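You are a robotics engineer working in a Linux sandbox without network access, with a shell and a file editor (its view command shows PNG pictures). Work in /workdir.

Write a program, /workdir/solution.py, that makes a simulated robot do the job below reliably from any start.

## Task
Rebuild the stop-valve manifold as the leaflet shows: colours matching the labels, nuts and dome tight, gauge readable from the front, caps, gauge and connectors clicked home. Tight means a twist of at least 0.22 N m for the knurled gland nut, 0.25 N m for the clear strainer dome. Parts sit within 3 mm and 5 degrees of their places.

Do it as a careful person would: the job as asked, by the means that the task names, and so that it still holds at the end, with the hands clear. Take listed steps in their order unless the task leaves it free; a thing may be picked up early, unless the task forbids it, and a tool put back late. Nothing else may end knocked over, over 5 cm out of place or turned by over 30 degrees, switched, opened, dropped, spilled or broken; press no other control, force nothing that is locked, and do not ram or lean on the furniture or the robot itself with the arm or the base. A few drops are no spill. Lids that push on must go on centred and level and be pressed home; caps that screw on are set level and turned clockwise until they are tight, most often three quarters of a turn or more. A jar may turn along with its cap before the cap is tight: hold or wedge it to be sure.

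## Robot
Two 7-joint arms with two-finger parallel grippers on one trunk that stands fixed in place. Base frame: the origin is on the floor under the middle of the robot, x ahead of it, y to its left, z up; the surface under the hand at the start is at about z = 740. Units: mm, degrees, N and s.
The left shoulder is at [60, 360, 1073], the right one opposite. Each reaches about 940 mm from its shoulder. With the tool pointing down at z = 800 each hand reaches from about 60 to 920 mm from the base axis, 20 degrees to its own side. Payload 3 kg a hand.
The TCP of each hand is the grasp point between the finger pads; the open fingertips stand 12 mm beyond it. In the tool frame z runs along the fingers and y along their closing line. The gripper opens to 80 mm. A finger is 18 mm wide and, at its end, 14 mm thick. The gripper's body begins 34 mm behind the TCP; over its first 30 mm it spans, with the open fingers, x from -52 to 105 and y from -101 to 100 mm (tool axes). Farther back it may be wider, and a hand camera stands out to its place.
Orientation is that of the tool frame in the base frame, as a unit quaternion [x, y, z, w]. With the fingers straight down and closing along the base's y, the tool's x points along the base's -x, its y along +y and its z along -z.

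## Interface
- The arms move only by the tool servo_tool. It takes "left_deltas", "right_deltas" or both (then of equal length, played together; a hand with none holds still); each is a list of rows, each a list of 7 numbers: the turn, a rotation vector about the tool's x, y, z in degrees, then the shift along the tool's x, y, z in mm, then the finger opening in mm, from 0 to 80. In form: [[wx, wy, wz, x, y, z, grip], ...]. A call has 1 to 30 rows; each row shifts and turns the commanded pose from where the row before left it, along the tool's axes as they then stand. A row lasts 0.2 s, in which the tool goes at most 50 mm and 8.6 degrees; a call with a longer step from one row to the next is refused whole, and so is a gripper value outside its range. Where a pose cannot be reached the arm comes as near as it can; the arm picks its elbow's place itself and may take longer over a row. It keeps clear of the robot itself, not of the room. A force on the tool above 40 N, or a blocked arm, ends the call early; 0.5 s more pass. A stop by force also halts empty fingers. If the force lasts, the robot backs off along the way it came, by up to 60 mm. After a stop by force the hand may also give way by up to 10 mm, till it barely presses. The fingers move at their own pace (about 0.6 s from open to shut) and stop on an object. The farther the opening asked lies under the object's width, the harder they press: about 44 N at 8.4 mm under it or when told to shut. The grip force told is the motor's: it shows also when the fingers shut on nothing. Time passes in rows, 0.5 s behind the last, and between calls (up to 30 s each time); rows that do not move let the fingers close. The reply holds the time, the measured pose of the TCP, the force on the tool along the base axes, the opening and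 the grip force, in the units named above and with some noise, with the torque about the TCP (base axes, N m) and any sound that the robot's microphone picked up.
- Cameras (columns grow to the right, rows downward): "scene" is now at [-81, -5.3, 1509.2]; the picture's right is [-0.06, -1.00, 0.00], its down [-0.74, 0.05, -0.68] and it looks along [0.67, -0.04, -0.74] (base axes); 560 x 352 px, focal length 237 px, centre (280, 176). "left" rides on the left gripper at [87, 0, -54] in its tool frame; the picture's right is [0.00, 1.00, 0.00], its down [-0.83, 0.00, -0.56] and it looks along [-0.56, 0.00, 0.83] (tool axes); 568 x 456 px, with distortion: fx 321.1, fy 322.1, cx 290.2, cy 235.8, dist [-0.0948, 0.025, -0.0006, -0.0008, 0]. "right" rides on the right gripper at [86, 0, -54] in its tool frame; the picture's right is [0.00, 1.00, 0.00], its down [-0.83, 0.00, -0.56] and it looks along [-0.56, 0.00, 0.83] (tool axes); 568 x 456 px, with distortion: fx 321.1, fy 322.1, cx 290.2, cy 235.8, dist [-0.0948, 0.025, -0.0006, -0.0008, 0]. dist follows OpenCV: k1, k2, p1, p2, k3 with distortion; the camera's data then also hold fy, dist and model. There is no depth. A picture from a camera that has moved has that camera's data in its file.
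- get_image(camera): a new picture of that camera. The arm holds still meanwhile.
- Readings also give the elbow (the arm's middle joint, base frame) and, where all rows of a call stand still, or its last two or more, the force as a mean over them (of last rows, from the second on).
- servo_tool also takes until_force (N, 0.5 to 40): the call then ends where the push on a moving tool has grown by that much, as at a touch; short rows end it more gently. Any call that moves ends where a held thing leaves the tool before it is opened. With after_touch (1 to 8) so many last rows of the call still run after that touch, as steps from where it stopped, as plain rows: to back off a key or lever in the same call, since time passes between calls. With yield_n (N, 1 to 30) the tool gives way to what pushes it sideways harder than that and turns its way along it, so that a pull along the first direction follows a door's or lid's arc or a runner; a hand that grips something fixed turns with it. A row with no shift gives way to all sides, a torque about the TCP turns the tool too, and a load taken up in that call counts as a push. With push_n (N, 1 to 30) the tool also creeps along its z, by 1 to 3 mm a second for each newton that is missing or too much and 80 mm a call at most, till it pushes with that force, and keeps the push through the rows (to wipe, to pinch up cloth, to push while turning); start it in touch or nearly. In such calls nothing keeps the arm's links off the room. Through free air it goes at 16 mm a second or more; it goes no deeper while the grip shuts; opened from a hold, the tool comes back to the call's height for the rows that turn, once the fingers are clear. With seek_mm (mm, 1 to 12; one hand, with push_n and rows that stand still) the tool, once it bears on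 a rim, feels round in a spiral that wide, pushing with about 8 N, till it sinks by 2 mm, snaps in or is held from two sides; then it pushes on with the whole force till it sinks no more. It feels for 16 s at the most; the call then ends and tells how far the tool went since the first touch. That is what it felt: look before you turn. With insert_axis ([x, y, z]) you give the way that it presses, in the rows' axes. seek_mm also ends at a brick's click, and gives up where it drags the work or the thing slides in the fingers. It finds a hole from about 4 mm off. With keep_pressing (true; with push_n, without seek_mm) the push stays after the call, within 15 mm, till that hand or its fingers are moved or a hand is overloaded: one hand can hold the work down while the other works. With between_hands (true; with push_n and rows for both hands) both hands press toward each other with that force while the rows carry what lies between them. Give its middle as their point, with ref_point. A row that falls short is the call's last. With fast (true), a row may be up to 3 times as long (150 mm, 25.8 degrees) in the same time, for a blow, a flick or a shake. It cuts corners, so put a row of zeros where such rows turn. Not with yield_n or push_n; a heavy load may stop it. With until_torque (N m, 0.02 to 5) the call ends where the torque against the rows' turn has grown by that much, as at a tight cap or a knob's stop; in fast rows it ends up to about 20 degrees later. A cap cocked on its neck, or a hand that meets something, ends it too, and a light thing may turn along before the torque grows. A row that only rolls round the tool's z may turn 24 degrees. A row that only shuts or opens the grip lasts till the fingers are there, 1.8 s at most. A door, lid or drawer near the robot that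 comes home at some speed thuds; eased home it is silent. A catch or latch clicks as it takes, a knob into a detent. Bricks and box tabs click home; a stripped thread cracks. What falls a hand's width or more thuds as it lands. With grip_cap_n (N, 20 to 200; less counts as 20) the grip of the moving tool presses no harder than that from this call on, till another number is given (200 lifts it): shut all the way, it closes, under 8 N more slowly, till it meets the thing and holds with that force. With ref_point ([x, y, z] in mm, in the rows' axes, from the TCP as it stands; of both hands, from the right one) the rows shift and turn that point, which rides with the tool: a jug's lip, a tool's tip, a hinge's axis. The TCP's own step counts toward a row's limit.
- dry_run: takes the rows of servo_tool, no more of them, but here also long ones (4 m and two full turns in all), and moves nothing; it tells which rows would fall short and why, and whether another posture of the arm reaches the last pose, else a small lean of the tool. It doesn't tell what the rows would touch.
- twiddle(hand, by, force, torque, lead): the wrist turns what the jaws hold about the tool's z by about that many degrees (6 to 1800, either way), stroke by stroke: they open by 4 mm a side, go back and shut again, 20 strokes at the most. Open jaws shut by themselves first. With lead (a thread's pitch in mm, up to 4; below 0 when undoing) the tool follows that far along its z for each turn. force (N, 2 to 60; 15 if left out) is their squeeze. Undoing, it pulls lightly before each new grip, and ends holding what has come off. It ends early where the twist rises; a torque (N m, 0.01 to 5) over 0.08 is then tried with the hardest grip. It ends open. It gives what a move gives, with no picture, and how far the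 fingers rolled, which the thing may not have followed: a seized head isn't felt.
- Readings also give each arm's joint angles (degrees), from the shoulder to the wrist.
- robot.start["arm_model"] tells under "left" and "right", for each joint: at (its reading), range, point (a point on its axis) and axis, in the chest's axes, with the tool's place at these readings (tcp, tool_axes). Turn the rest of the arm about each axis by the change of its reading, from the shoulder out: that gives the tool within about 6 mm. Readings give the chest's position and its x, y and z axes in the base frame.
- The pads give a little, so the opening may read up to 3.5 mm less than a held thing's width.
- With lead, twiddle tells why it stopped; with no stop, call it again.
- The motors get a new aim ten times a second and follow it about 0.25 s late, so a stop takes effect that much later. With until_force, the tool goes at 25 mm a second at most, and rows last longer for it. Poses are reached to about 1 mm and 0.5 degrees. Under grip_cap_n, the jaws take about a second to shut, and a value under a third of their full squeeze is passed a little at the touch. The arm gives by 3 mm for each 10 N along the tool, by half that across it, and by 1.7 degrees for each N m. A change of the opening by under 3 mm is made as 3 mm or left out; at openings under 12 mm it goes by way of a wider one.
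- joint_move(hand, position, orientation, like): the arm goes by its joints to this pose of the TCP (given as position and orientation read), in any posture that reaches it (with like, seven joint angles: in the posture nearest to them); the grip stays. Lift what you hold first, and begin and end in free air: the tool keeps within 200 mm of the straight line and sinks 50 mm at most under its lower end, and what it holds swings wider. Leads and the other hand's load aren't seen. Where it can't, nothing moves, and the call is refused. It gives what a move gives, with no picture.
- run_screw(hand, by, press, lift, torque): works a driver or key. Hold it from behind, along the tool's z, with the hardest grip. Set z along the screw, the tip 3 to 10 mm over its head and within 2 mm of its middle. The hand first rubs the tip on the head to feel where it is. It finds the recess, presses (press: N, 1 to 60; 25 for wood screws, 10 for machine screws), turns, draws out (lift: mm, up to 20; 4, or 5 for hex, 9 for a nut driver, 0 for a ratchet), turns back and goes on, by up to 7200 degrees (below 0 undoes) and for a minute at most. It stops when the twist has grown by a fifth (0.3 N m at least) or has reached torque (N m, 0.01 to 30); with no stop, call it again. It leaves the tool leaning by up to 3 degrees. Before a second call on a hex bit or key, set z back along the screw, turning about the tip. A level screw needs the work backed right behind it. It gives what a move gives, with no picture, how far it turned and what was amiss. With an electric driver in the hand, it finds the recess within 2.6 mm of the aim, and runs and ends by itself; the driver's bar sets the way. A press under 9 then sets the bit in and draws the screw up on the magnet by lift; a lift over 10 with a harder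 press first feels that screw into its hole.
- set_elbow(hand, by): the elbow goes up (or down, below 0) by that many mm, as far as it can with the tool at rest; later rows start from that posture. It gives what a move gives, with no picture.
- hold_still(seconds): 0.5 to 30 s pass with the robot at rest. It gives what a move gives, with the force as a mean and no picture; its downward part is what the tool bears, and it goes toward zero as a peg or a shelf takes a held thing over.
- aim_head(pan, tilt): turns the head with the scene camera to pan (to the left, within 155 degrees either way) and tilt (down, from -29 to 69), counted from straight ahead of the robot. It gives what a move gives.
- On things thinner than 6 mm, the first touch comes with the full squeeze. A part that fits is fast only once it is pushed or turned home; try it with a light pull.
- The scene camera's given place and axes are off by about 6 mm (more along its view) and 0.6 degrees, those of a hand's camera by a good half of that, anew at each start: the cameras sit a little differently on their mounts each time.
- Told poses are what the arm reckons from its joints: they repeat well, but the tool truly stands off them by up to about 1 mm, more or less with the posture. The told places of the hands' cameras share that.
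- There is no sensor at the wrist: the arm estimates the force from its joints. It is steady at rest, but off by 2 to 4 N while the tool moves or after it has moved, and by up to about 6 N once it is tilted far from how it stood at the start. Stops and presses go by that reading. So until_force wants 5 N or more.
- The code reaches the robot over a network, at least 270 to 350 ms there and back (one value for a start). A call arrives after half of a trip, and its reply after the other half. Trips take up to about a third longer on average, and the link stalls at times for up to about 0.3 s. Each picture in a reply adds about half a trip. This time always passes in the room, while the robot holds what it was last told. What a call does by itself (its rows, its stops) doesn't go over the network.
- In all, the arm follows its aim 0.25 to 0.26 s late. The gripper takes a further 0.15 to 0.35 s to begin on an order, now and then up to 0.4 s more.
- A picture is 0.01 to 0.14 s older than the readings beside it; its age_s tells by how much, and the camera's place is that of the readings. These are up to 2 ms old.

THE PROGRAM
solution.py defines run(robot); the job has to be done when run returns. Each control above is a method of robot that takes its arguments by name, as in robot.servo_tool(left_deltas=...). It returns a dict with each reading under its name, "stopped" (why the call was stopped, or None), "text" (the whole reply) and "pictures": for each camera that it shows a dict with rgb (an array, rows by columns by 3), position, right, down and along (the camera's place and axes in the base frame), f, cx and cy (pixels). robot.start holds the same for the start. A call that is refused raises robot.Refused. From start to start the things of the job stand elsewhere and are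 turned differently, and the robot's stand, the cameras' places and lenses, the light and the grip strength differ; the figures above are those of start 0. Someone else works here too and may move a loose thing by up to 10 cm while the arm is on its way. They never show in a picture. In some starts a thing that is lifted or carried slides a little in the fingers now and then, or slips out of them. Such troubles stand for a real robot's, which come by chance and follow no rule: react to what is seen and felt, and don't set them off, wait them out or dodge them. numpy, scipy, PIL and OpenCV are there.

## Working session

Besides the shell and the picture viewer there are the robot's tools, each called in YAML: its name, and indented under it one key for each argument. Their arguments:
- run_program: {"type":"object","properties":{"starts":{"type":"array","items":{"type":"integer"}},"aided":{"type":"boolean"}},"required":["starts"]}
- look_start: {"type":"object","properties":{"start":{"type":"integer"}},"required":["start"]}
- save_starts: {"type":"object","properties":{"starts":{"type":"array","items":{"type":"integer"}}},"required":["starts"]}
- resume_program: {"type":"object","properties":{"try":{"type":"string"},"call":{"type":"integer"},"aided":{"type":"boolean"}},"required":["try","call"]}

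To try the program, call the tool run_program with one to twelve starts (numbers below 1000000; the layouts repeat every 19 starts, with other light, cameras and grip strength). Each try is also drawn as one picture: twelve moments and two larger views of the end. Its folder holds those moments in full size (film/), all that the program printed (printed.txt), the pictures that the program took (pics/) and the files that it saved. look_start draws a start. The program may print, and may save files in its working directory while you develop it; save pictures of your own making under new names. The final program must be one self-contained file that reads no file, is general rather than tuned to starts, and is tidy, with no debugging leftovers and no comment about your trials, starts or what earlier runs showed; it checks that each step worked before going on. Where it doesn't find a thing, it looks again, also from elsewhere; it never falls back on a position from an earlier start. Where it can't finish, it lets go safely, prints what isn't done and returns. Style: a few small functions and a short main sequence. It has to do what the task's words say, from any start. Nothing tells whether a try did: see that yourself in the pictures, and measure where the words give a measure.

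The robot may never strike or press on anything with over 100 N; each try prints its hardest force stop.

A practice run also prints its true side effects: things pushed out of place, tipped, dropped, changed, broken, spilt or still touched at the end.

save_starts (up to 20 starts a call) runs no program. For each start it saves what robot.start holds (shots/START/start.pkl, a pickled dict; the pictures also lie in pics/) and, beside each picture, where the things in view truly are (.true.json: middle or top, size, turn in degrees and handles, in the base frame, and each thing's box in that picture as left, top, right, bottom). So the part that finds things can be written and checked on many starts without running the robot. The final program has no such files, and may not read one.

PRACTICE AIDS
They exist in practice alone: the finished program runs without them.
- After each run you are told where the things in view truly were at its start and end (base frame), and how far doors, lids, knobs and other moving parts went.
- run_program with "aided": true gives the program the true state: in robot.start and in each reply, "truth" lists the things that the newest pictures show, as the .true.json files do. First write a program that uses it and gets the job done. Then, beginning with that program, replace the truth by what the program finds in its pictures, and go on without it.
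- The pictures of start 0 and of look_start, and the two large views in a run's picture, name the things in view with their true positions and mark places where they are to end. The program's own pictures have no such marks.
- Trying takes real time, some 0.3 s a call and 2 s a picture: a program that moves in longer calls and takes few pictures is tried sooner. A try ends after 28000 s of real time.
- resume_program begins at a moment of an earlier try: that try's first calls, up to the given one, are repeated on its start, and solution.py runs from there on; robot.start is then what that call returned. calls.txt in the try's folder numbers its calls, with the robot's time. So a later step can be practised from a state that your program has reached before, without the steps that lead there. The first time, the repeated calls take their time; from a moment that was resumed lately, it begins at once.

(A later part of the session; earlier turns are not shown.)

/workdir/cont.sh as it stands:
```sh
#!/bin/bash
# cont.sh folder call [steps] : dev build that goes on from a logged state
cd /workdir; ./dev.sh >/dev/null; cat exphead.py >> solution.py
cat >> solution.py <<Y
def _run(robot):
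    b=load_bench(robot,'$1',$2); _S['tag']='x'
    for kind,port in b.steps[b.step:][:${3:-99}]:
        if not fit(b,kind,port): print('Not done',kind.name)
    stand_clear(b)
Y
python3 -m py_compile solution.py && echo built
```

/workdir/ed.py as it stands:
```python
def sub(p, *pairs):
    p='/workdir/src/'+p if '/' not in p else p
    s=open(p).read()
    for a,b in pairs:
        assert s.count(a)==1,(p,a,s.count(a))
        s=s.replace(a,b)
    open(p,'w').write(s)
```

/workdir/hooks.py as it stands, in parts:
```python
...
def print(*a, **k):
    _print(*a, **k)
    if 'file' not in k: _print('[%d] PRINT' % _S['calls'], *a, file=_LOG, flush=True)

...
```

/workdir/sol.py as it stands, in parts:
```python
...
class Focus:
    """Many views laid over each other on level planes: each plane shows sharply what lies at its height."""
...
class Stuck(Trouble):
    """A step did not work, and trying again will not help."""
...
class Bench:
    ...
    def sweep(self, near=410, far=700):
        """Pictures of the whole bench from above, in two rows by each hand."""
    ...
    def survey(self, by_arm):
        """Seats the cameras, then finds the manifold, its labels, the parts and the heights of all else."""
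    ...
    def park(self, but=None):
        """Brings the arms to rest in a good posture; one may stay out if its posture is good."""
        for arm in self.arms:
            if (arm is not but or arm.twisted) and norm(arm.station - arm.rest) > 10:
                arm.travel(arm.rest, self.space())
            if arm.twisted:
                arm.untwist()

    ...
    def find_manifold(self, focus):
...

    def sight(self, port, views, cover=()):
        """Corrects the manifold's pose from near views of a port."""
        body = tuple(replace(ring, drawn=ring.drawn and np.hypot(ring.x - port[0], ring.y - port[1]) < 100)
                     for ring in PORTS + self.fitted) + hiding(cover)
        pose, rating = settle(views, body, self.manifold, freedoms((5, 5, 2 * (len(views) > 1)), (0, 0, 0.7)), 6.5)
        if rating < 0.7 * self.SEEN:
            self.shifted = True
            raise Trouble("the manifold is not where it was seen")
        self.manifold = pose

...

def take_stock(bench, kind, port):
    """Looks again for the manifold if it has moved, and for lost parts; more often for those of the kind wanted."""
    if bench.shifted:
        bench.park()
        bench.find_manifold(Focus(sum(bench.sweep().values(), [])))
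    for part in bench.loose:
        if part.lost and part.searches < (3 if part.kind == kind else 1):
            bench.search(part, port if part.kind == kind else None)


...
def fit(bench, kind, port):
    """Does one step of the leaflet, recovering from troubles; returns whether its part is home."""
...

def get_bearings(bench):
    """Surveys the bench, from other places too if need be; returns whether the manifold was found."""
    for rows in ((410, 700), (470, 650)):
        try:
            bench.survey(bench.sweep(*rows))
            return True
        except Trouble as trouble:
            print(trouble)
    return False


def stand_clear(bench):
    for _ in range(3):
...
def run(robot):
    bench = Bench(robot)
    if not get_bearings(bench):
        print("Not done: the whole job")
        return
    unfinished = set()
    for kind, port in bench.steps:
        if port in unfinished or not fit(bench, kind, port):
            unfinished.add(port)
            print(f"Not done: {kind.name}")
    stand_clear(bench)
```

```bash
cd /workdir; cat src/d_match.py src/d_search.py src/e_room.py
```

```text
# ---------------------------------------------------------------- finding things in pictures

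def edge_pixels(view, body, pose):
    """The body's outline in a view: its points in the body's axes, their pixels and their normals there."""
    points, tangents = outline(body, pose.local(view.pos))
    pixels = view.project(pose.apply(points))
    return points, pixels, unit(view.project(pose.apply(points + 0.1 * tangents)) - pixels)[:, ::-1] * [1, -1]


def share(samples, prior):
    """The mean, for each shift, of the values in pairs of weighted values and weights; it is low if they are few."""
    values, weights = np.concatenate(samples, -1).sum(-1)
    return np.maximum(values + prior, 0) / (weights + 10)


def tints(views, body, pose, shifts=np.zeros((1, 3))):
    """How well, up to 1, the views show each of the body's colours at each shift of its pose."""
    colours = {}
    for view in views:
        for colour, spots in skin(body, pose.local(view.pos)).items():
            pixels = view.shifted_pixels(pose.apply(spots), shifts)
            seen = sample(view.mask, pixels)
            colours.setdefault(colour, []).append([likeness(sample(view.shades, pixels), colour) * seen, seen])
    return np.array([share(samples, 3) for samples in colours.values()])


def rate(views, body, pose, shifts=np.zeros((1, 3))):
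    """How well, up to 1, the views' edges and colours agree with the body at each shift of its pose."""
    edges, colours = [], tints(views, body, pose, shifts)
    for view in views:
        points, _, normals = edge_pixels(view, body, pose)
        pixels = view.shifted_pixels(pose.apply(points), shifts)
        doubled = np.c_[normals[:, 0] ** 2 - normals[:, 1] ** 2, 2 * normals.prod(1)]
        edges.append([np.sum(sample(view.edges, pixels) * doubled, -1), sample(view.mask, pixels)])
    return share(edges, 0) * colours.prod(0) ** (0.5 / len(colours))


def edge_offsets(view, pixels, normals, reach):
    """How far along each normal the nearest strong edge lies, and how much that is worth."""
    steps = np.arange(-reach - 1, reach + 1.01, 0.25)
    profile = sample(view.tones, pixels[:, None] + normals[:, None] * steps[:, None])
    rise = norm(profile[:, 4:] - profile[:, :-4], axis=-1)
    peak = np.argmax(rise * np.exp(-0.5 * (steps[2:-2] / reach) ** 2), 1)
    rise = rise * (np.abs(np.arange(rise.shape[1]) - peak[:, None]) <= 5)
    strength = rise.max(1)
    mass = np.maximum(rise - 0.7 * strength[:, None], 1e-9)
    worth = strength ** 2 / (strength ** 2 + 0.03 ** 2) * (sample(view.mask, pixels) > 0.99)
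    return mass @ steps[2:-2] / mass.sum(1), worth


def exactness(views, body, pose):
    """The share of the body's outline that lies on the views' edges to within about half a pixel."""
    offsets, worth = np.hstack([edge_offsets(view, *edge_pixels(view, body, pose)[1:], 3) for view in views])
    return np.average(np.exp(-2 * offsets ** 2), weights=worth + 1e-6)


def refine(views, body, pose, ways, reaches):
    """Lays the body's outline on the views' edges. Ways are rows of shift and turn, as large as is likely."""
    pivot, spent = shell(body, 6).mean(0), np.zeros(len(ways))
    for reach in reaches:
        slopes, measures = [], []
        for view in views:
            points, pixels, normals = edge_pixels(view, body, pose)
            measures.append(edge_offsets(view, pixels, normals, reach))
            slopes.append([np.sum((view.project(pose.moved(0.01 * way, pivot).apply(points)) - pixels) * normals, 1)
                           for way in ways])
        slopes, (offsets, worth) = 100 * np.hstack(slopes), np.hstack(measures)
        step = np.zeros(len(ways))
        for scale in np.geomspace(reach, 0.6, 5):
            weighted = slopes * worth / (1 + ((offsets - step @ slopes) / scale) ** 2)
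            step = np.linalg.solve(weighted @ slopes.T + 2 * np.eye(len(step)), weighted @ offsets - 2 * spent)
        pose, spent = pose.moved(step @ ways, pivot), spent + step
    return pose


def freedoms(shifts, turns=(0, 0, 0)):
    ways = np.diag([*shifts, *turns]).astype(float)
    return ways[ways.any(1)]


def settle(views, body, pose, ways, span=4.5, reaches=(3, 2, 1.5)):
    """The best pose of the body within a span of the given one, and its rating."""
    shifts = ground((-span, span, -span, span), 1.0, 0).reshape(-1, 3)
    pose = refine(views, body, pose.shifted(shifts[rate(views, body, pose, shifts).argmax()]), ways, reaches)
    return pose, rate(views, body, pose)[0]


def best_views(views, point, count=6):
    around = point + ground((-30, 30, -30, 30), 20, 0)
    return sorted(views, key=lambda view: -sample(view.mask, view.project(around)).mean() ** 3
                  * view.faces(point) / norm(view.pos - point))[:count]


def read_dial(views, pose):
    """The gauge's pose, turned so that its x points to the top of the dial: by the needle, then by opposite ticks."""
    angles, radii = np.radians(np.arange(0, 360, 0.5)), np.arange(3, 17, 0.5)
    spots = pose.apply([GAUGE.body[-1].at(angles, radius, GAUGE.height) for radius in radii])
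    darkness = 0
    for view in views:
        pixels = view.project(spots)
        grey = sample(view.tones[..., 0], pixels)
        dark = np.clip(1 - grey / ndimage.maximum_filter1d(grey, 81, mode="wrap"), 0, 0.3) * sample(view.mask, pixels)
        darkness = darkness + ndimage.gaussian_filter1d(np.sqrt(dark), 4, mode="wrap")
    zeros = darkness[radii <= 14].mean(0).argmax() + np.arange(-16, 17)
    ticks = (zeros[:, None] - 45 * np.r_[0:5, 8:13]) % len(angles)
    zero = zeros[darkness[radii > 14].mean(0)[ticks].sum(1).argmax()]
    return Pose(pose.pos, pose.rot @ turn([0, 0, zero / 2 - 135]))


def plainness(views, pose, top):
    """How bright the middle of a cap's top is against its rim: about 1, far less at a hole, 0.7 if it is not seen."""
    spots = pose.apply([top.at(np.arange(12) * np.pi / 6, radius, top.top) for radius in (1.5, 6.5)])
    seen = [sample(view.tones[..., 0], view.project(spots)).mean(1)
            for view in views if unit(pose.local(view.pos))[2] > 0.25]
    return np.divide(*sum(seen)) if seen else 0.7


def read_labels(views, manifold):
    """The colours of the three labels, from the first valve on."""
    def match(colour, valve):
        spots = manifold.apply(ground((-90, -78, valve[1] - 20, valve[1] + 20), 2, 8))
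        return sum(likeness(sample(view.shades, view.project(spots)), colour).mean()
                   for view in best_views(views, spots[0, 0]))
    return max(itertools.permutations(("red", "blue", "green")), key=lambda colours: sum(map(match, colours, VALVES)))


class Focus:
    """Many views laid over each other on level planes: each plane shows sharply what lies at its height."""
    LAYER = 4.0

    def __init__(self, views, area=AREA):
        self.views, self.area, self.planes = views, area, {}

    def plane(self, layer):
        """The edges and shades of a plane."""
        if layer not in self.planes:
            coarse = ground(self.area, 5 * CELL, TABLE + layer * self.LAYER)
            total = 1e-6
            for view in self.views:
                weight = np.clip(unit(view.pos - coarse)[..., 2:], 0, 1) ** 6 * view.faces(coarse)[..., None]
                fine = cv2.resize(np.float32(np.dstack([view.project(coarse), weight])), None, fx=5, fy=5)
                seen = cv2.remap(view.masked, fine[..., :2].copy(), None, cv2.INTER_LINEAR)
                total = total + seen * fine[..., 2:] / np.float32([*view.white, 255])
            balanced = total[..., :3] / total[..., 3:]
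            self.planes[layer] = edges_of(tones_of(balanced), total[..., 3] > 0.01), shades_of(balanced)
        return self.planes[layer]

    def gather(self, points, maps):
        """The mean, for each cell as the origin, of what maps(layer, index) holds at the points."""
        cells = np.round((points - TABLE * UP) / (-CELL, -CELL, self.LAYER)).astype(int)
        return sum(np.roll(maps(layer, i), (x, y), (0, 1)) for i, (x, y, layer) in enumerate(cells)) / len(cells)

    def scores(self, body, pose, colour_map):
        """How well the body, seen from above, fits when its pose is shifted to each cell."""
        eye = pose.local(pose.pos + 1e4 * UP)
        points, tangents = outline(body, eye)
        x, y, _ = (tangents @ pose.rot.T).T
        weights = np.maximum(tangents[:, 2], max(abs(pose.rot[2, 2]), 1 / len(body)))  # rims seen edge-on are faint
        doubled = np.float32([x * x - y * y, -2 * x * y] * weights / weights.mean()).T
        edges = self.gather(pose.apply(points), lambda layer, i: cv2.transform(self.plane(layer)[0], doubled[i:i + 1]))
        colours = [self.gather(pose.apply(spots), lambda layer, _: colour_map(layer, colour))
                   for colour, spots in skin(body, eye).items()]
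        return np.maximum(edges, 0) * np.prod(colours, 0) ** (0.5 / len(colours))

    def proposals(self, body, poses, count, floors=None):
        """The likeliest places of a body, each in the best of the poses (over the origin) that lie between two floors."""
        cells = ground(self.area, CELL, 0)
        colour_map = lru_cache(40)(lambda layer, colour: likeness(self.plane(layer)[1], colour))
        best = choice = 0
        for index, pose in enumerate(poses):
            scores = self.scores(body, pose, colour_map)
            if floors is not None:
                low, high = (floor[cells_of(cells)].T - pose.apply(shell(body, 6))[:, 2].min() for floor in floors)
                scores *= (low < 5) & (high > -5)
            best, choice = np.maximum(best, scores), np.where(scores > best, index, choice)
        peaks = np.argwhere(best == cv2.dilate(best, np.ones((11, 11))))
        peaks = peaks[np.argsort(-best[tuple(peaks.T)])[:count]]
        return [poses[choice[i, j]].shifted(cells[i, j]) for i, j in peaks]


# ---------------------------------------------------------------- room to move

def cells_of(points, cell=CELL):
    """The indices of the points in a map of the area."""
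    counts = np.subtract(AREA[1::2], AREA[::2]) // cell
    return tuple(np.clip((points[..., :2] - AREA[::2]) // cell, 0, counts - 1).astype(int).T)


def disc(radius):
    return cv2.getStructuringElement(cv2.MORPH_ELLIPSE, (2 * int(np.ceil(radius / CELL)) + 1,) * 2)


def stereo_points(first, second):
    """What two views taken side by side both see, matched in their pictures of the table's plane."""
    a, b = sorted((first, second), key=lambda view: view.pos[1])
    step = 1.5
    grid = ground((a.pos[0] - 10, a.pos[0] + 900, a.pos[1] - 700, a.pos[1] + 520), step, TABLE)
    pixels = a.project(grid), b.project(grid)
    matcher = cv2.StereoSGBM_create(-8, 112, 5, P1=600, P2=3600, disp12MaxDiff=1, uniquenessRatio=8,
                                    speckleWindowSize=80, speckleRange=1, mode=cv2.STEREO_SGBM_MODE_SGBM_3WAY)
    shift = matcher.compute(sample(a.rgb, pixels[0]), sample(b.rgb, pixels[1])) / 16
    columns = np.clip(np.arange(shift.shape[1]) - np.round(shift).astype(int), 0, shift.shape[1] - 1)
    good = (shift > -8) & (sample(a.mask, pixels[0]) * np.take_along_axis(sample(b.mask, pixels[1]), columns, 1) > 0.99)
    share = shift[good] * step / (shift[good] * step + b.pos[1] - a.pos[1])
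    return grid[good] + share[:, None] * (a.pos - grid[good])


def relief(views):
    """The height of everything in the area; zero where it was not seen."""
    maps = []
    for first, second in zip(views, views[1:]):
        if abs(first.pos[0] - second.pos[0]) < 10 and 40 < abs(first.pos[1] - second.pos[1]) < 100:
            points = stereo_points(first, second)
            maps.append(np.zeros(ground(AREA, 2 * CELL, 0).shape[:2], np.float32))
            np.maximum.at(maps[-1], cells_of(points, 2 * CELL), points[:, 2])
    maps = np.sort(maps, 0)[::-1]
    heights = np.take_along_axis(maps, np.maximum(1, ((maps > 0).sum(0) - 1) // 2)[None], 0)[0]
    return cv2.resize(cv2.medianBlur(heights, 3), None, fx=2, fy=2, interpolation=cv2.INTER_NEAREST)


def mosaic(views, points):
    """How white the views show points, up to about 1."""
    total = 1e-9
    for view in views:
        weight = view.faces(points) * (300 / norm(points - view.pos, axis=-1)) ** 4
        total = total + sample(view.masked, view.project(points)) * weight[..., None] / [*view.white, 255]
    return total[..., :3].min(-1) / total[..., 3]


def leaflets(views, nearest):
    """The height map of the leaflets that lean back behind the work: white paper that is sharp on a leaning plane."""
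    slope, feet = np.tan(np.radians(30)), nearest + np.arange(0, 81, 3)
    rise, y, _ = np.moveaxis(ground((30, 140, *AREA[2:]), CELL, 0), -1, 0)
    greys = [mosaic(views, np.dstack([foot + slope * rise, y, TABLE + rise])) for foot in feet]
    white = ndimage.grey_closing(np.percentile(greys, 75, axis=1), (1, 11))
    paper = white > np.percentile(white, [10, 60]).mean()
    sharp = ndimage.uniform_filter1d(np.square(np.diff(greys, axis=1)).sum(1), 31)
    best = ndimage.median_filter(filled(sharp.argmax(0), ndimage.binary_erosion(paper.all(0), iterations=8)), 31)
    heights = np.minimum(ground(AREA, CELL, 0)[..., 0] - feet[best], 290 * slope) / slope
    return np.float32((TABLE + heights) * (heights > 0) * paper[best, np.arange(len(best))])


def filled(values, known):
    """The values, each unknown one replaced by the nearest that is known."""
    return values[tuple(ndimage.distance_transform_edt(~known, return_distances=False, return_indices=True))]


def painted(clouds):
    """The height map of clouds of points."""
    heights = np.zeros(ground(AREA, CELL, 0).shape[:2], np.float32)
    for points in clouds:
        np.maximum.at(heights, cells_of(points), points[:, 2])
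    return heights


@cache
def hand_points(opening):
    """Points on the gripper and its camera, in the tool's axes."""
    finger = np.concatenate([box((-9, 0, -5.5), (9, 14, 11.5), 4), box((-9, 8, -14), (9, 20, -7), 4),
                             box((-9, 14, -34), (9, 26, -17), 4)]) + (0, opening / 2, 0)
    return np.concatenate([finger, finger * (1, -1, 1), box((-21, -102, -115), (21, 102, -34), 7),
                           box((-52, -14, -82), (-27, 14, -45), 7), box((74, -14, -83), (110, 14, -50), 7),
                           box((21, -14, -115), (95, 14, -70), 9)])


class Space:
    """Tells how near points come to the measured things and to the scenery, whose heights tend to read high."""
    COSTS = {14: 0, 8: 0.5, 4: 1.5, 2: 4, 0: 7}

    def __init__(self, things, scenery):
        self.things, self.heights = things, np.maximum(things, scenery)
        self.solid, self.core = cv2.dilate(things, disc(2)), cv2.erode(scenery, disc(2))
        self.maps = {margin: cv2.dilate(self.heights, disc(margin)) + margin for margin in self.COSTS}

    def overlap(self, points, floor=TABLE):
        """How far the points have to rise to be just clear of the measured things and a floor."""
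        return np.max(np.maximum(self.solid[cells_of(points)], floor) + 1.5 - points[:, 2])

    def crowding(self, points):
        """Zero with room to spare, more with less, infinite in touch."""
        if self.overlap(points) > 0:
            return np.inf
        cells, heights = cells_of(points), points[:, 2]
        for margin, cost in self.COSTS.items():
            depth = np.max(self.maps[margin][cells] - heights)
            if depth < 0:
                return cost
        if depth > 15:
            depth = 6 + max(0, np.max(self.core[cells] - heights))
        return 8 + depth if depth < 21 else np.inf

    def hides(self, point, eye):
        ray = np.linspace(point, eye, 30)[4:]
        return np.any(self.heights[cells_of(ray)] > ray[:, 2])

    def shortfall(self, points):
        """How far the points have to rise to have room to spare, also over a part that stands where none is known."""
        return np.max(np.maximum(self.maps[14][cells_of(points)], TABLE + 66) - points[:, 2])
```

```bash
cd /workdir; cat src/f_arm.py src/g_plan.py
```

```text
# ---------------------------------------------------------------- arms
# A station is a pose of the tool: x, y, z, yaw, tilt, bank. Its yaw is not wrapped, so the wrist stays in its range.

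class Trouble(Exception):
    """A step did not work."""


class Stuck(Trouble):
    """A step did not work, and trying again will not help."""


def tool_at(station):
    return Pose(station[:3], attitude(*station[3:]))


def station_at(point, yaw=0.0, tilt=0.0, bank=0.0):
    return np.array([*point, yaw, tilt, bank], float)


def raised(station, rise):
    return station + (0, 0, rise, 0, 0, 0)


def slant(tilt, bank):
    """What it costs that the tool is not upright."""
    return abs(tilt) / 12 + abs(bank) / 3


def between(start, goal, stride):
    count = int(max(norm((goal - start)[:3]) / stride, norm((goal - start)[3:]) / 7.5)) + 1
    return np.linspace(start, goal, count + 1)[1:]


class Arm:
    STILL = [0] * 6
    BALL = np.array([(0, 0, -1), *(attitude(yaw, tilt)[:, 2] for tilt in (40, 75) for yaw in range(0, 360, 40))])

    def __init__(self, robot, hand):
        self.robot, self.hand, self.side = robot, hand, 1 if hand == "left" else -1
        self.shoulder = np.array([60, 360 * self.side, 1073])
        self.rest = station_at((380, 540 * self.side, 1060))
        self.opening, self.mount, self.white, self.clicked = 80.0, np.zeros(6), None, False
        self.load = self.grasp = self.held = None
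        self.goal, self.shunned = self.rest, np.zeros((0, 6))
        self.read(robot.start)

    def read(self, reply):
        self.tool = Pose(np.array(reply[f"{self.hand}_position"], float),
                         Rotation.from_quat(reply[f"{self.hand}_orientation"]).as_matrix())
        self.gap, self.joints = reply[f"{self.hand}_finger_gap"], reply[f"{self.hand}_joint angles"]
        middle, rot = self.middle_yaw(self.tool.pos), self.tool.rot
        self.station = station_at(self.tool.pos, middle + wrap(heading(-rot[:, 0]) - middle),
                                  np.degrees(np.arcsin(-rot[2, 0])), heading(-rot[2, :0:-1]))
        if self.load:
            self.load.pose = self.tool.outer(self.held)
            if "left the tool" in (reply["stopped"] or "") or self.gap < 2:
                self.load = None
                raise Trouble("it slipped out of the fingers")

    def call(self, control, **options):
        try:
            reply = getattr(self.robot, control)(**options)
        except self.robot.Refused as refusal:
            raise Trouble(f"{control} was refused: {refusal}")
        self.clicked |= any(line.startswith("heard") and ("snap" in line or "click" in line)
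                            for line in reply["text"].splitlines())
        return reply

    def servo(self, rows, **options):
        """Plays rows of turn and shift; returns why it stopped short, if it did."""
        reply = self.call("servo_tool", **{f"{self.hand}_deltas": [[*map(float, row), self.opening] for row in rows]},
                          **options)
        self.read(reply)
        return reply["stopped"]

    def follow(self, stations, **options):
        tools = [self.tool, *map(tool_at, stations)]
        steps = [before.inner(after) for before, after in zip(tools, tools[1:])]
        rows = [[*Rotation.from_matrix(step.rot).as_rotvec(degrees=True), *step.pos] for step in steps]
        return self.servo(rows + [self.STILL], **options)

    def go(self, goal, stride=45.0, within=2.0, **options):
        """Goes straight to a station; returns why it stopped short, if it did."""
        for _ in range(3 + len(between(self.station, goal, stride)) // 29):
            stopped = self.follow(between(self.station, goal, stride)[:29], **options)
            if stopped or norm((self.station - goal) * (1, 1, 1, 1.5, 1.5, 1.5)) < within:
                return stopped
        return "out of reach"

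    def move(self, goal, stride=45.0, within=2.0, **options):
        stopped = self.go(goal, stride, within, **options)
        if stopped:
            raise Trouble(f"the {self.hand} arm stopped: {stopped}")

    def sink(self, station, force):
        """Goes down slowly till it pushes with a force; it aims past the station, as the arm gives up and outward."""
        goal = raised(station, -1 - 0.7 * force)
        goal[:2] += 0.1 * (force - 6) * unit((self.shoulder - goal[:3])[:2])
        self.follow(between(self.station, goal, max(1.4, norm(self.station - goal) / 28)), until_force=force)

    def roll(self, yaw, lead=0.0, **options):
        """Turns the upright tool about its own axis to a yaw, following a thread's lead."""
        angle = self.station[3] - yaw
        count = int(abs(angle) / 22.5) + 1
        return self.servo([np.array([0, 0, 1, 0, 0, lead / 360]) * angle / count] * count, **options)

    def grip(self, opening):
        if opening != self.opening:
            self.opening, self.load = float(opening), None
            self.servo([self.STILL])

    def resists(self):
        """Whether the held part stays where it is under a light pull."""
        return bool(self.go(raised(self.station, 14), 1.5, until_force=9))

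    def release(self):
        if self.opening == 0 and self.gap > 2:
            self.grip(self.gap + 10)

    def withdraw(self):
        self.release()
        self.go(raised(self.station, 55), 20, within=12)

    def look(self):
        picture = self.call("get_image", camera=self.hand)["pictures"][self.hand]
        return View(picture, self.tool, self.gap, self.mount, self.white)

    @property
    def twisted(self):
        """Whether the elbow has wandered far from its place on top."""
        return abs(self.joints[2]) > 55

    def untwist(self):
        self.read(self.call("joint_move", hand=self.hand, position=self.rest[:3].tolist(), orientation=[0, 1, 0, 0],
                            like=[0, 0, 0, 120, 0, 60, 0]))

    def middle_yaw(self, point):
        return heading(point[:3] - self.shoulder) - 45 * self.side

    def yaws(self, point, first=0.0, period=15):
        """The yaws, a period apart, that the wrist can take at a point."""
        middle = self.middle_yaw(point)
        yaws = middle + wrap(np.arange(first, first + 359, period) - middle)
        return yaws[np.abs(yaws - middle) < 152]

    def limb(self, tool):
        """The last joint, the wrist and the way from there to the elbow, with the elbow on top."""
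        along = tool.rot[:, 2]
        last = tool.pos - 207 * along
        out = last - self.shoulder
        wrist = last - 88 * unit(out - along * (out @ along))
        span, back = norm(self.shoulder - wrist), unit(self.shoulder - wrist)
        bend = np.arccos(min(1, (392 ** 2 + span ** 2 - 326 ** 2) / (2 * 392 * span)))
        return last, wrist, np.cos(bend) * back + np.sin(bend) * unit(UP - back * back[2])

    def slack(self, station):
        """How many millimetres or degrees the arm is from the ends of its reach and the wrist's ranges."""
        tool = tool_at(station)
        last, wrist, forearm = self.limb(tool)
        span, back, inward = norm(wrist - self.shoulder), unit(forearm + 0.21 * UP), unit(wrist - last)
        bend = heading((-back @ tool.rot[:, 2], back @ inward))
        spin = heading((back + max(0, 0.35 - back @ inward) * inward) @ tool.rot)
        nominal = self.middle_yaw(station) - station[3]
        roll = nominal + wrap(-spin - 45 * self.side - nominal)
        return min(719 - span, span - 230, 280 + self.side * station[1], 154 - abs(roll), bend + 8)

    def points(self, station, opening):
        """Points on the hand and on the underside of the wrist and the forearm."""
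        tool = tool_at(station)
        last, wrist, forearm = self.limb(tool)
        across = unit(np.array([forearm[1], -forearm[0], 0]))
        balls = [(tool.apply((0, 0, -z)), 46) for z in (130, 160, 185)] + [((last + wrist) / 2, 54), (last, 54)]
        balls += [(wrist + side * across + far * forearm, 54) for side in (-50, 0, 50) for far in (0, 50, 100, 150)]
        return np.concatenate([tool.apply(hand_points(opening)), *(at + radius * self.BALL for at, radius in balls)])

    def strain(self, station, opening, space):
        """What a station costs: little when it is upright, well within reach, clear of things and free of troubles."""
        slack = min(self.slack(station), self.slack(raised(station, 60)))
        if slack < 1:
            return np.inf
        twist = wrap(station[3] - heading(station[:3] - self.shoulder))
        troubles = np.exp(-np.square((self.shunned - station) / (50, 50, 1000, 25, 12, 12)).sum(1)).sum()
        return (space.crowding(self.points(station, opening)) + 8 * troubles
                + slant(*station[4:]) + 12 / (slack + 2) + abs(twist) / 150)

    def route(self, goal):
        """Stations that lead to the goal; a strained arm draws in and rights the hand before it turns it."""
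        enough = min(20, self.slack(self.station), self.slack(goal)) - 1
        if min(map(self.slack, between(self.station, goal, 30))) > enough:
            return np.array([self.station, goal])
        drawn = [station_at(end[:3], end[3]) for end in (self.station, goal)]
        for end in drawn:
            reach = (end[:3] - self.shoulder)[:2]
            end[:2] = self.shoulder[:2] + unit(reach) * min(norm(reach), 590)
        return np.array([self.station, *drawn, goal])

    def travel(self, goal, space):
        """Rises, crosses clear of everything, and comes down on the goal."""
        self.goal, route = goal, self.route(goal)
        load = self.held.apply(shell(self.load.kind.body, 6)) if self.load else np.zeros((0, 3))
        stations = [route[0], *np.concatenate([between(a, b, 12) for a, b in zip(route, route[1:])])]
        clouds = [np.r_[self.points(station, round(self.gap)), tool_at(station).apply(load)] for station in stations]
        height = max(station[2] + space.shortfall(cloud) for station, cloud in zip(stations, clouds))
        route[:, 2] = np.maximum(route[:, 2], height)
        for station in (*route, goal):
            if norm(station - self.station) > 3:
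                self.move(station, 25 if self.load else 45, within=8)

    def viewpoints(self, point, space):
        """Stations, spread round a point, from which the camera looks down on it."""
        stations = []
        for yaw in self.middle_yaw(point) + np.arange(-130, 131, 32.5):
            for slope in (15, 28, 42):
                rot = attitude(yaw, slope - 34)
                station = station_at(point - rot @ (MOUNT_PLACE + 250 * MOUNT_TURN[:, 2]), yaw, slope - 34)
                if self.slack(station) > 8 and space.crowding(self.points(station, 80)) == 0:
                    stations.append(station)
                    break
        return stations[::(1 + (len(stations) > 4)) * (1 if self.station[3] < self.middle_yaw(point) else -1)]


# ---------------------------------------------------------------- loose parts

@dataclass(eq=False)
class Part:
    kind: Kind
    pose: Pose
    lost: bool = False      # it may not be where its pose says
    square: bool = True     # it is known to stand plumb
    searches: int = 0       # since it was last in a hand

    def points(self, spacing=1.4):
        return self.pose.apply(shell(self.kind.body, spacing))

    @property
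    def middle(self):
        return self.pose.apply(self.kind.middle)

    @property
    def level(self):
        """Whether it stands on its foot or on its head."""
        return abs(self.pose.lean - 90) > 84

    @property
    def sunk(self):
        """Whether it stands in a hole of the rack or the manifold."""
        return self.kind.tall and not self.kind.screws and self.pose.lean < 12 and self.pose.pos[2] > TABLE + 3

    @property
    def visible(self):
        """Its body, without the foot that a hole hides; of the clear dome on its side, just the outline."""
        if self.kind == DOME and abs(self.pose.lean - 90) < 50:
            return LYING_DOME
        return self.kind.body + hiding([Ring(-1, 14, 40, 0, "brass")] * int(self.sunk))

    def observed(self, views, span=4.5, reaches=(3, 2, 1.5)):
        """The part as it lies in views, and how well it fits them."""
        kind, pose, shifts = self.kind, self.pose, (8, 8, (3 - self.square) * (len(views) > 1 and self.kind != DOME))
        if not self.square:
            pose, rating = settle(views, self.visible, pose, freedoms(shifts, (8, 8, 8)), span, reaches)
        if self.square or 90 - abs(pose.lean - 90) < (2.5 if kind.tall else 6):
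            ways = freedoms(shifts, (0, 0, 10 * (kind == WHEEL)))
            pose, rating = settle(views, self.visible, pose.plumbed(), ways, span, reaches)
        return replace(self, pose=pose).oriented(views), rating

    def oriented(self, views):
        """The part turned, where its outline does not tell: the right way up, and the gauge as its dial shows."""
        kind, pose = self.kind, self.pose
        over = pose.moved(np.r_[0, 0, 0, 180 * pose.rot[:, 0]], kind.middle)
        if kind.hollow:
            pose = max(pose, over, key=lambda pose: plainness(views, pose, kind.body[-1]))
        if kind.reversible and pose.lean > 110:
            pose = over
        return replace(self, pose=read_dial(views, pose) if kind == GAUGE and pose.lean < 15 else pose)


def standing(kind):
    """The poses, over the origin, in which a part stands on the table or in a rack."""
    foot = TABLE + (7 if kind in (GAUGE, CONNECTOR) else 0)
    return [Pose(foot * UP, turn([0, 0, yaw])) for yaw in ((0, 15, 30) if kind == WHEEL else (0,))]


def fallen(kind):
    """Groups of poses, over the origin, in which a part may rest on the table, the plate, the rack or the casting."""
    groups = [[pose.rot for pose in standing(kind)]] + [[turn([0, 180, 0])]] * (not kind.reversible)
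    span = 90 if kind == DOME else 180  # the lying dome looks nearly square
    for lean in (60, 90) if kind == GAUGE else (90,):
        groups += [[turn([0, 0, first + yaw]) @ turn([0, lean, 0]) for yaw in range(0, span, 18)]
                   for first in range(0, 180 if kind.reversible else 360, span)]
    points = shell(kind.body, 6)
    return [[Pose((TABLE + floor + 0.5 - np.min(points @ rot[2])) * UP - rot @ kind.middle * (1, 1, 0), rot)
             for rot in rots for floor in (0, 8, 21, 46)] for rots in groups]


def cocked(views, seat):
    """The likeliest pose of a ring that lies or hangs on its neck's rim or sticks under it, and its rating."""
    guesses = [(SEAL.body + hiding([Ring(-20, SEAL.travel - rise, 18, 0, "brass")]),
                seat.outer(Pose(turn([0, 0, yaw]) @ (shift, 0, rise), turn([0, 0, yaw]) @ turn([0, lean, 0]))))
               for lean, shift, rise in ((0, 4, 19), (10, 0, 10), (17, 0.5, 13.5), (31, 2, 14))
               for yaw in range(0, 360, 30)]
    body, pose = max(guesses, key=lambda guess: rate(views, *guess)[0])
    return settle(views, body, pose, freedoms((3, 3, 2), (8, 8, 0)), 2.5)


# ---------------------------------------------------------------- choosing how to take and set down a part

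@dataclass
class Grasp:
    arm: Arm
    yaw: float
    tilt: float
    bank: float
    height: float           # of the pads' middle on the part
    width: float
    wall: float = 0.0       # how far the pads are off the part's axis, along their closing line
    aside: float = 0.0      # and across that line
    endwise: bool = False   # they take a lying part by its two ends
    lowest: float = 0.0     # the height under which the tool would touch something

    PLAY = 11

    @property
    def opening(self):
        return self.width + self.PLAY

    def station(self, part):
        skew = 0 if part.level or self.endwise else wrap(heading(part.pose.rot[:, 2]) - self.yaw, 180)
        yaw = self.yaw + np.clip(skew, -15, 15)
        ahead, across, _ = attitude(yaw, 0).T
        x, y, z = (part.pose.apply(self.height * UP) + self.wall * across + self.aside * ahead
                   - 3 * attitude(yaw, self.tilt, self.bank)[:, 2])
        return station_at((x, y, max(z, self.lowest)), yaw, self.tilt, self.bank)

    def held(self, part, station=None):
        """The part's pose to the tool once the fingers, shut at a station, have squared and centred it."""
        held = tool_at((self.station(part) if station is None else station)[:5]).inner(part.pose)
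        return held.shifted((0, -self.wall - held.apply(self.height * UP)[1], 0))

    def cover(self, part):
        """How much of the part's length lies between the pads; nothing if the part would meet the palm."""
        held, body = self.held(part), part.kind.body
        heights = np.arange(0, part.kind.height, 0.5)
        gripped = np.any([(heights > ring.bottom) & (heights < ring.top)
                          for ring in body if self.wall or self.endwise or abs(2 * ring.outer - self.width) < 3], 0)
        x, _, z = held.apply(heights[gripped, None] * UP).T
        return np.sum((np.abs(x) < 8) & (np.abs(z - 3) < 8.5)) / 2 * (held.apply(shell(body, 6))[:, 2].min() > -31)


@dataclass
class Move:
    """Taking a part to its seat, or first to a clearing."""
    cost: float = np.inf
    part: Part = None
    grasp: Grasp = None
    direct: bool = False

    @property
    def awkward(self):
        return self.cost > 20


def holds(arm, part, tilt, bank):
    """The ways in which the fingers could close on a part at a tilt and a bank, each with a toll."""
    kind, axis = part.kind, heading(part.pose.rot[:, 2])
    yaws = arm.yaws(part.middle) if part.level else arm.yaws(part.middle, axis, 180)
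    asides = (0, 5 * np.sign(tilt)) if abs(tilt) > 25 and part.level else (0,)
    for yaw, grip, wall, aside in itertools.product(yaws, kind.grips, {kind.wall, -kind.wall}, asides):
        yield abs(aside) / 3 + kind.grips.index(grip), Grasp(arm, yaw, tilt, bank, *grip, wall, aside)
    if abs(part.pose.lean - 90) < 10 and not bank:
        for skew, aside in ((0, 0), (0, 5), (0, -5), (10, 0), (-10, 0)):
            for yaw in arm.yaws(part.middle, axis + 90 + skew, 180):
                yield bool(skew or aside), Grasp(arm, yaw, tilt, 0, kind.height / 2, kind.height, 0, aside, True)


def grasps(arm, part, tilt, bank, space):
    """The ways in which an arm can take a part at a tilt and a bank, each with its cost."""
    floor = max(TABLE, part.points(6)[:, 2].min() - 1)
    for toll, grasp in holds(arm, part, tilt, bank):
        station = grasp.station(part)
        if arm.slack(station) > 1:
            grasp.lowest = station[2] + space.overlap(tool_at(station).apply(hand_points(grasp.opening)), floor) + 1
            cover = grasp.cover(part)
            strain = arm.strain(grasp.station(part), grasp.opening, space) if cover >= 3 else np.inf
            if strain < np.inf:
                blind = space.hides(part.middle, tool_at(raised(station, 30)).apply(MOUNT_PLACE))
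                yield strain + 6 / cover + toll + 6 * blind, grasp


def holding(held, foot, yaw):
    """The station that stands a part, held in this pose to the tool, upright on a point."""
    tilt = heading(-held.rot[::-2, 2])
    return station_at(foot - attitude(yaw, tilt) @ held.pos, yaw, tilt)


def cheapest(options):
    return min(options, key=lambda option: option[0], default=(np.inf, None))


def seating(grasp, kind, held, seat, space):
    """The cheapest yaw at which to bring a held part to its seat, with its cost."""
    arm, foot = grasp.arm, seat.pos + 22 * bool(kind.wall) * UP
    spin = heading(tool_at(holding(held, foot, 0)).outer(held).rot[:, 0])
    yaws = arm.yaws(foot, heading(seat.rot[:, 0]) - spin, kind.period) if kind.period else arm.yaws(foot)
    return cheapest((arm.strain(holding(held, foot, yaw), grasp.opening, space), yaw) for yaw in yaws)


def restings(grasp, kind, held, spots, space, limit=np.inf):
    """The stations at which a held part can be let go on the table, each with its cost; upright is cheapest."""
    arm, upright = grasp.arm, 90 if grasp.endwise else holding(held, UP, 0)[4]
    for lean, ease in itertools.product((0, -90, 90, 180), (0, 6, 12)):
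        tilt = wrap(upright + lean) - ease * np.sign(wrap(upright + lean))
        heights = attitude(0, tilt)[2]
        depth = -np.min(held.apply(shell(kind.body, 3)) @ heights)
        drop = max(0, 2 - np.min(hand_points(grasp.opening) @ heights) - depth)
        toll = (abs(lean) + ease + drop ** 2 / 2) / 3
        needless = ease and (abs(tilt) < 20 or kind.tall and not lean)
        if not -61 < tilt < 41 or drop > 14 or toll + 1 > limit or needless:
            continue
        for spot in spots:
            for yaw in arm.yaws(spot, period=30):
                aside = attitude(yaw, tilt) @ held.apply(kind.middle) * (1, 1, 0)
                station = station_at(spot - aside + (depth + drop) * UP, yaw, tilt)
                cost = arm.strain(station, grasp.opening, space) + toll
                if abs(lean) == 90 and cost < np.inf:
                    cost += arm.strain(station_at(spot + 28 * UP, yaw, -55 if lean < 0 else 35), grasp.opening, space)
                yield cost, station


def best_move(bench, part, seat, best, ignoring=()):
    """The cheapest move of a part toward a seat (or aside, without one), unless the best so far is cheaper."""
    kind, space, spots = part.kind, bench.space(part, *ignoring), bench.clearings(part)
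    plain = [Grasp(arm, 0, 0, 0, *kind.grips[0], kind.wall) for arm in bench.arms if seat]
    least = min([12] + [seating(grasp, replace(kind, period=0), grasp.held(Part(kind, seat)), seat, space)[0]
                        for grasp in plain])
    for tilt, bank in sorted(itertools.product(range(-60, 41, 5), (0, -18, 18)), key=lambda pair: slant(*pair)):
        if slant(tilt, bank) + least > best.cost:
            break
        fitting = tilt == 0 if kind.screws or kind.wall else -26 < tilt < 21
        direct = seat and part.pose.lean < 6 and fitting and not bank
        options = [option for arm in bench.arms for option in grasps(arm, part, tilt, bank, space)]
        for cost, grasp in sorted(options, key=lambda option: option[0]):
            held, detour = grasp.held(part), least + 6
            rest = seating(grasp, kind, held, seat, space)[0] if direct and cost + least < best.cost else np.inf
            detour += cheapest(restings(grasp, kind, held, spots, space, min(rest, best.cost - cost) - detour))[0]
            if cost + min(rest, detour) < best.cost:
                best = Move(cost + min(rest, detour), part, grasp, rest <= detour)
    return best


def plan(bench, parts, port):
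    """The cheapest move toward a port of any of the parts, or of a neighbour that makes that move awkward."""
    best = Move()
    for part in parts:
        best = best_move(bench, part, bench.seat(part.kind, port), best)
    for part in parts if best.awkward else ():
        near = [other for other in bench.known() if other is not part and norm(other.middle - part.middle) < 150]
        ideal = best_move(bench, part, bench.seat(part.kind, port), Move(best.cost - 5), near) if near else Move()
        if ideal.part:
            hand = ideal.grasp.arm.points(ideal.grasp.station(part), ideal.grasp.opening)
            aside = best_move(bench, min(near, key=lambda other: cdist(hand, other.points(6)).min()), None, Move(35))
            best = aside if aside.part else best
    return best


def raking(bench, part):
    """The cheapest way to hook the shut, slanting fingers into the ring and draw it back: start and end, or None."""
    space, options = bench.space(part), []
    for arm, tilt, length in itertools.product(bench.arms, (-45, -30), (35, 50, 70)):
        for yaw in arm.yaws(part.middle):
            hooks = [Grasp(arm, yaw, tilt, 0, 15.2, -Grasp.PLAY, aside=-way) for way in (4, length / 2, length)]
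            cost = sum(arm.strain(hook.station(part), 0, space) for hook in hooks)
            options += [(cost - length / 10, hooks[::2])] if cost < np.inf else []
    return cheapest(options)[1]
```

```bash
cd /workdir; cat ed.py; cat dev.sh; cat hooks.py | head -80; grep -n "sweep\|find_manifold" src/*.py hooks.py harness.py u*.py cont.sh drops.py | head -40
```

```text
def sub(p, *pairs):
    p='/workdir/src/'+p if '/' not in p else p
    s=open(p).read()
    for a,b in pairs:
        assert s.count(a)==1,(p,a,s.count(a))
        s=s.replace(a,b)
    open(p,'w').write(s)
#!/bin/bash
cd /workdir; python3 build.py; python3 - <<'X'
h=open('harness.py').read().replace("exec(open('/workdir/hooks.py').read())\n",open('hooks.py').read())
open('solution.py','w').write(open('sol.py').read()+h)
X
python3 -m py_compile solution.py && echo built
def _p(r, pre, bench, parts, port):
    if not r.part: return _log('PLAN none', len(parts))
    part, g, direct = r.part, r.grasp, r.direct; kind = part.kind; _S['tag'] = kind.name
    _log('PLAN', kind.name, port, part.pose.pos, 'lean %.0f' % part.pose.lean, g.arm.hand, 'yaw %.0f tilt %.0f%s h %.0f c%.0f' % (g.yaw, g.tilt, ' BANK' * bool(g.bank) + ' ENDWISE' * g.endwise, g.height, r.cost), '' if direct else 'STAGE', 't=%.0f cpu %.0fs J3 %s' % (_S['clock'], _time.process_time() - pre, [round(a.joints[2]) for a in bench.arms]))
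_wrap('plan', _p, lambda *a: _time.process_time())
def _o(r, pre, part, views, *a, **k):
    if _S['tag'] and a:
        s = r[0]
        _log('  seen #%d' % views[-1].number, s.pose.pos, 'lean %.0f spin %.0f' % (s.pose.lean, heading(s.pose.rot[:, 0])), 'rate %.2f last %.2f' % (r[1], rate(views[-1:], s.visible, s.pose)[0]), _truth(s))
        _ev('observe', views, kind=s.kind.name, pose=(s.pose.pos, s.pose.rot))
    elif _S.get('searching'): _S['cands'].append((r[1], r[0]))
_wrap('observed', _o, owner=Part)
_wrap('pick', lambda r, pre, b, part, g: _log('  held', g.arm.held.pos, _ang(g.arm.held), 'gap', g.arm.gap))
def _ih(r, pre, kind, held, view):
    _log('  inhand #%d' % view.number, 'r %.2f' % rate([view], kind.body, view.tool.outer(held))[0], '' if norm(r.pos - held.pos) + norm(r.rot - held.rot) < 1e-4 else 'SLID %s %s spin %.0f r %.2f' % (r.apply(kind.middle) - held.apply(kind.middle), _ang(r) - _ang(held), heading((held.rot.T @ r.rot)[:, 0]), rate([view], kind.body, view.tool.outer(r))[0]))
    _ev('inhand', [view], kind=kind.name, pose=(held.pos, held.rot))
_wrap('in_hand', _ih)
_wrap('settle', lambda r, *a, **k: _S.update(rating=r[1]))
def _sp(r, pre, bench, port, views, cover=()):
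    m = bench.manifold
    _log('  port', m.apply((*port, 0)), 'moved', m.apply((*port, 0)) - pre.apply((*port, 0)), 'yaw %.2f rate %.2f' % (heading(m.rot[:, 0]), _S['rating']))
_wrap('sight', _sp, lambda b, *a: b.manifold, owner=Bench)
_wrap('sink', lambda r, pre, arm, st, f: _log('  sink', f, 'short %.1f' % (arm.station[2] - st[2]), 'side', (arm.station - st)[:2], 'yaw %.0f tilt %.1f' % tuple(arm.station[3:5])), owner=Arm)
_wrap('look', _look, owner=Arm)
def _in(r, pre, bench, kind, port, views):
    rises = np.arange(-3, 25, 0.5); x = rate(views, seated(kind, port) + hiding(PORTS + bench.fitted), bench.manifold, rises[:, None] * UP)
    seat = bench.seat(kind, port); extra = ''
    if kind == GAUGE: extra = 'dial %.1f' % wrap(heading(read_dial(views, seat).rot[:, 0]) - heading(seat.rot[:, 0]))
    _log('  INSPECT #%d' % (len(_VIEWS) - 1), kind.name, 'rise %.1f rate %.2f' % (rises[x.argmax()], x.max()), 'clicked', [a.clicked for a in bench.arms], _truth(Part(kind, seat)), extra)
    _ev('inspect', views, kind=kind.name, port=port, fitted=[tuple(vars(g).values()) for g in bench.fitted], pose=(bench.manifold.pos, bench.manifold.rot))
_wrap('seen_on', _in, owner=Bench)
def _sb(bench, part, port): _log('SEARCH', part.kind.name, part.middle); _S.update(tag='', searching=True, cands=[])
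def _sa(r, pre, bench, part, port):
    _S['searching'] = False
    _log('FOUND' if not part.lost else 'NOT FOUND', part.middle, 'lean %.0f' % part.pose.lean, _truth(part), '#%d' % (len(_VIEWS) - 1))
    _log('   truth', [(t['centre'], t['tilt']) for t in _S['truth'] if part.kind.name.split()[-1] in t['name']])
_wrap('search', _sa, _sb, owner=Bench)
def _f(r, pre, bench, kind, focus, groups, count):
    if _S.get('searching'):
        _log('   cands', *['%.2f %s L%.0f;' % (x, p.middle.round(), p.pose.lean) for x, p in sorted(_S['cands'], key=lambda c: -c[0])[:5]]); _S['cands'] = []
        _ev('find', focus.views, kind=kind.name, area=focus.area); _pk.dump(dict(loose=[(p.kind.name, p.pose.pos, p.pose.rot, p.lost) for p in bench.loose], fitted=[tuple(vars(g).values()) for g in bench.fitted], manifold=(bench.manifold.pos, bench.manifold.rot), scenery=bench.scenery.astype(np.float16)), open('find%d.pkl' % len(_VIEWS), 'wb'))
_wrap('find', _f, owner=Bench)
_wrap('survey', lambda r, pre, b, v: _log('SURVEY', len(b.known()), b.manifold.pos), owner=Bench)
_wrap('set_down', lambda r, pre, b, arm: _log('  SET DOWN', pre.middle, 'lean %.0f' % pre.pose.lean, 'lost', pre.lost, arm.station), lambda b, arm: arm.load)
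def _r(r, pre, arm, yaw, lead=0.0, **k):
    if lead: _log('  stroke %.0f' % (pre - arm.station[3]), arm.station[:3], 'STOP' if r else '')
_wrap('roll', _r, lambda arm, *a, **k: arm.station[3], owner=Arm)
_wrap('rake', lambda r, pre, b, part, h, e: _log('  RAKED', part.middle, h.yaw, h.tilt, e.aside))
_wrap('resists', lambda r, pre, arm: _log('  PULL', r), owner=Arm)
_wrap('untwist', lambda r, pre, arm: _log('  untwist', pre, arm.joints), lambda arm: arm.joints, owner=Arm)
_print = print
def print(*a, **k):
    _print(*a, **k)
    if 'file' not in k: _print('[%d] PRINT' % _S['calls'], *a, file=_LOG, flush=True)

def _dump(bench, kind, port):
    if not _S.get('scenery'): _S['scenery'] = 1; _pk.dump((bench.scenery.astype(np.float16), np.packbits(bench.bare)), open('scenery.pkl', 'wb'))
    _S.setdefault('states', {})[_S['calls']] = dict(loose=[(p.kind.name, p.pose.pos, p.pose.rot, p.lost, p.square, p.searches) for p in bench.loose], fitted=[tuple(vars(g).values()) for g in bench.fitted], manifold=(bench.manifold.pos, bench.manifold.rot), shifted=bench.shifted, steps=[(k.name, p) for k, p in bench.steps], step=bench.steps.index((kind, port)), arms=[dict(mount=a.mount, white=a.white, opening=a.opening, shunned=a.shunned, goal=a.goal, station=a.station) for a in bench.arms])
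    _pk.dump(_S['states'], open('states.pkl', 'wb'))
_wrap('take_stock', None, _dump)
_wrap('coax', lambda r, pre, b, part, port: _log('  COAXED', pre, part.middle, 'lean %.0f' % part.pose.lean, part.lost), lambda b, part, port: (part.middle, round(part.pose.lean)))
src/h_bench.py:14:    def sweep(self, near=410, far=700):
src/h_bench.py:36:        self.find_manifold(focus)
src/h_bench.py:97:    def find_manifold(self, focus):
src/h_bench.py:185:            for guess in self.find(part.kind, Focus(sum(self.sweep().values(), [])), fallen(part.kind), 1):
src/i_job.py:202:        bench.find_manifold(Focus(sum(bench.sweep().values(), [])))
src/i_job.py:267:            bench.survey(bench.sweep(*rows))
```

```bash
cd /workdir; python3 - <<'X'
from ed import sub
sub('d_search.py',('"""The likeliest places of a body, each in the best of the poses (over the origin) that lie between two floors."""','"""The likeliest places of a body, each in the best of the poses (over the origin) that lie on the floors."""'))
sub('i_job.py',
('''def take_stock(bench, kind, port):
    """Looks again for the manifold if it has moved, and for lost parts; more often for those of the kind wanted."""
    if bench.shifted:
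        bench.park()
        bench.find_manifold(Focus(sum(bench.sweep().values(), [])))
''','''def look_over(bench, study):
    """Has pictures of the whole bench studied, from other places too if need be; returns whether that worked."""
    for rows in ((410, 700), (470, 650)):
        try:
            study(bench.sweep(*rows))
            return True
        except Trouble as trouble:
            print(trouble)
    return False


def take_stock(bench, kind, port):
    """Looks again for the manifold if it has moved, and for lost parts; more often for those of the kind wanted."""
    if bench.shifted:
        bench.park()
        if not look_over(bench, bench.relocate):
            raise Stuck("its port cannot be found")
'''),
('''def get_bearings(bench):
    """Surveys the bench, from other places too if need be; returns whether the manifold was found."""
    for rows in ((410, 700), (470, 650)):
        try:
            bench.survey(bench.sweep(*rows))
            return True
        except Trouble as trouble:
            print(trouble)
    return False


''',''),
('    if not get_bearings(bench):','    if not look_over(bench, bench.survey):'),
('        if port in unfinished or not fit(bench, kind, port):','        if bench.shifted or port in unfinished or not fit(bench, kind, port):'))
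sub('h_bench.py',
('''    def sight(self, port, views, cover=()):''','''    def relocate(self, by_arm):
        self.find_manifold(Focus(sum(by_arm.values(), [])))

    def sight(self, port, views, cover=()):'''))
X
grep -n "get_bearings" *.py *.sh | grep -v "^sol"; ./dev.sh; awk 'length>120{print FILENAME": "FNR}' sol.py; python3 -m pyflakes sol.py 2>&1 | head; cat cont.sh; cat chk.py; cat fin.py
```

```text
built
python3.13: No module named pyflakes
#!/bin/bash
# cont.sh folder call [steps] : dev build that goes on from a logged state
cd /workdir; ./dev.sh >/dev/null; cat exphead.py >> solution.py
cat >> solution.py <<Y
def _run(robot):
    b=load_bench(robot,'$1',$2); _S['tag']='x'
    for kind,port in b.steps[b.step:][:${3:-99}]:
        if not fit(b,kind,port): print('Not done',kind.name)
    stand_clear(b)
Y
python3 -m py_compile solution.py && echo built
import sys,glob,pickle,re,numpy as np
for f in sorted(sum((glob.glob('/workdir/runs/%s'%a) for a in sys.argv[1:]),[])):
    try: log=open(f+'/log.txt').read().split('\n')
    except Exception: print(f,'no log'); continue
    print('==',f.split('/')[-1],'stages',sum('STAGE' in l for l in log))
    for l in log:
        if any(w in l for w in ('PRINT','SEARCH','FOUND','COAXED','RAKED','SLID','thud','Traceback','above 40','PULL','crack','Error')) and 'calls' not in l and not('SLID' in l and abs(float(re.search(r'spin (\S+)',l).group(1)))<3 and '[0. 0. 0.]' in l.replace('-0.','0.').replace('  ',' ').replace('[ ','[')):
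            print('  ',re.sub(' +',' ',l)[:170])
import sys,glob,pickle,numpy as np,re
for f in sorted(sum((glob.glob('/workdir/runs/%s'%a) for a in sys.argv[1:]),[])):
    try: L=pickle.load(open(f+'/views.pkl','rb'))
    except Exception: continue
    T={}
    for v in L['views']:
        for t in v['truth']:
            for w in ('gauge','dome','brass manifold'):
                if w in t['name']: T[w]=(t['centre'],t['yaw'],t['tilt'])
    log=open(f+'/log.txt').read()
    st=[re.findall(r'stroke (\S+) .*?(STOP)?$',b,re.M) for b in log.split('PLAN ')]
    print(f.split('/')[-1],T,'snaps',len(re.findall('heard.*snap',log)),'turns',[round(sum(float(a) for a,_ in s)) for s in st if s])
```

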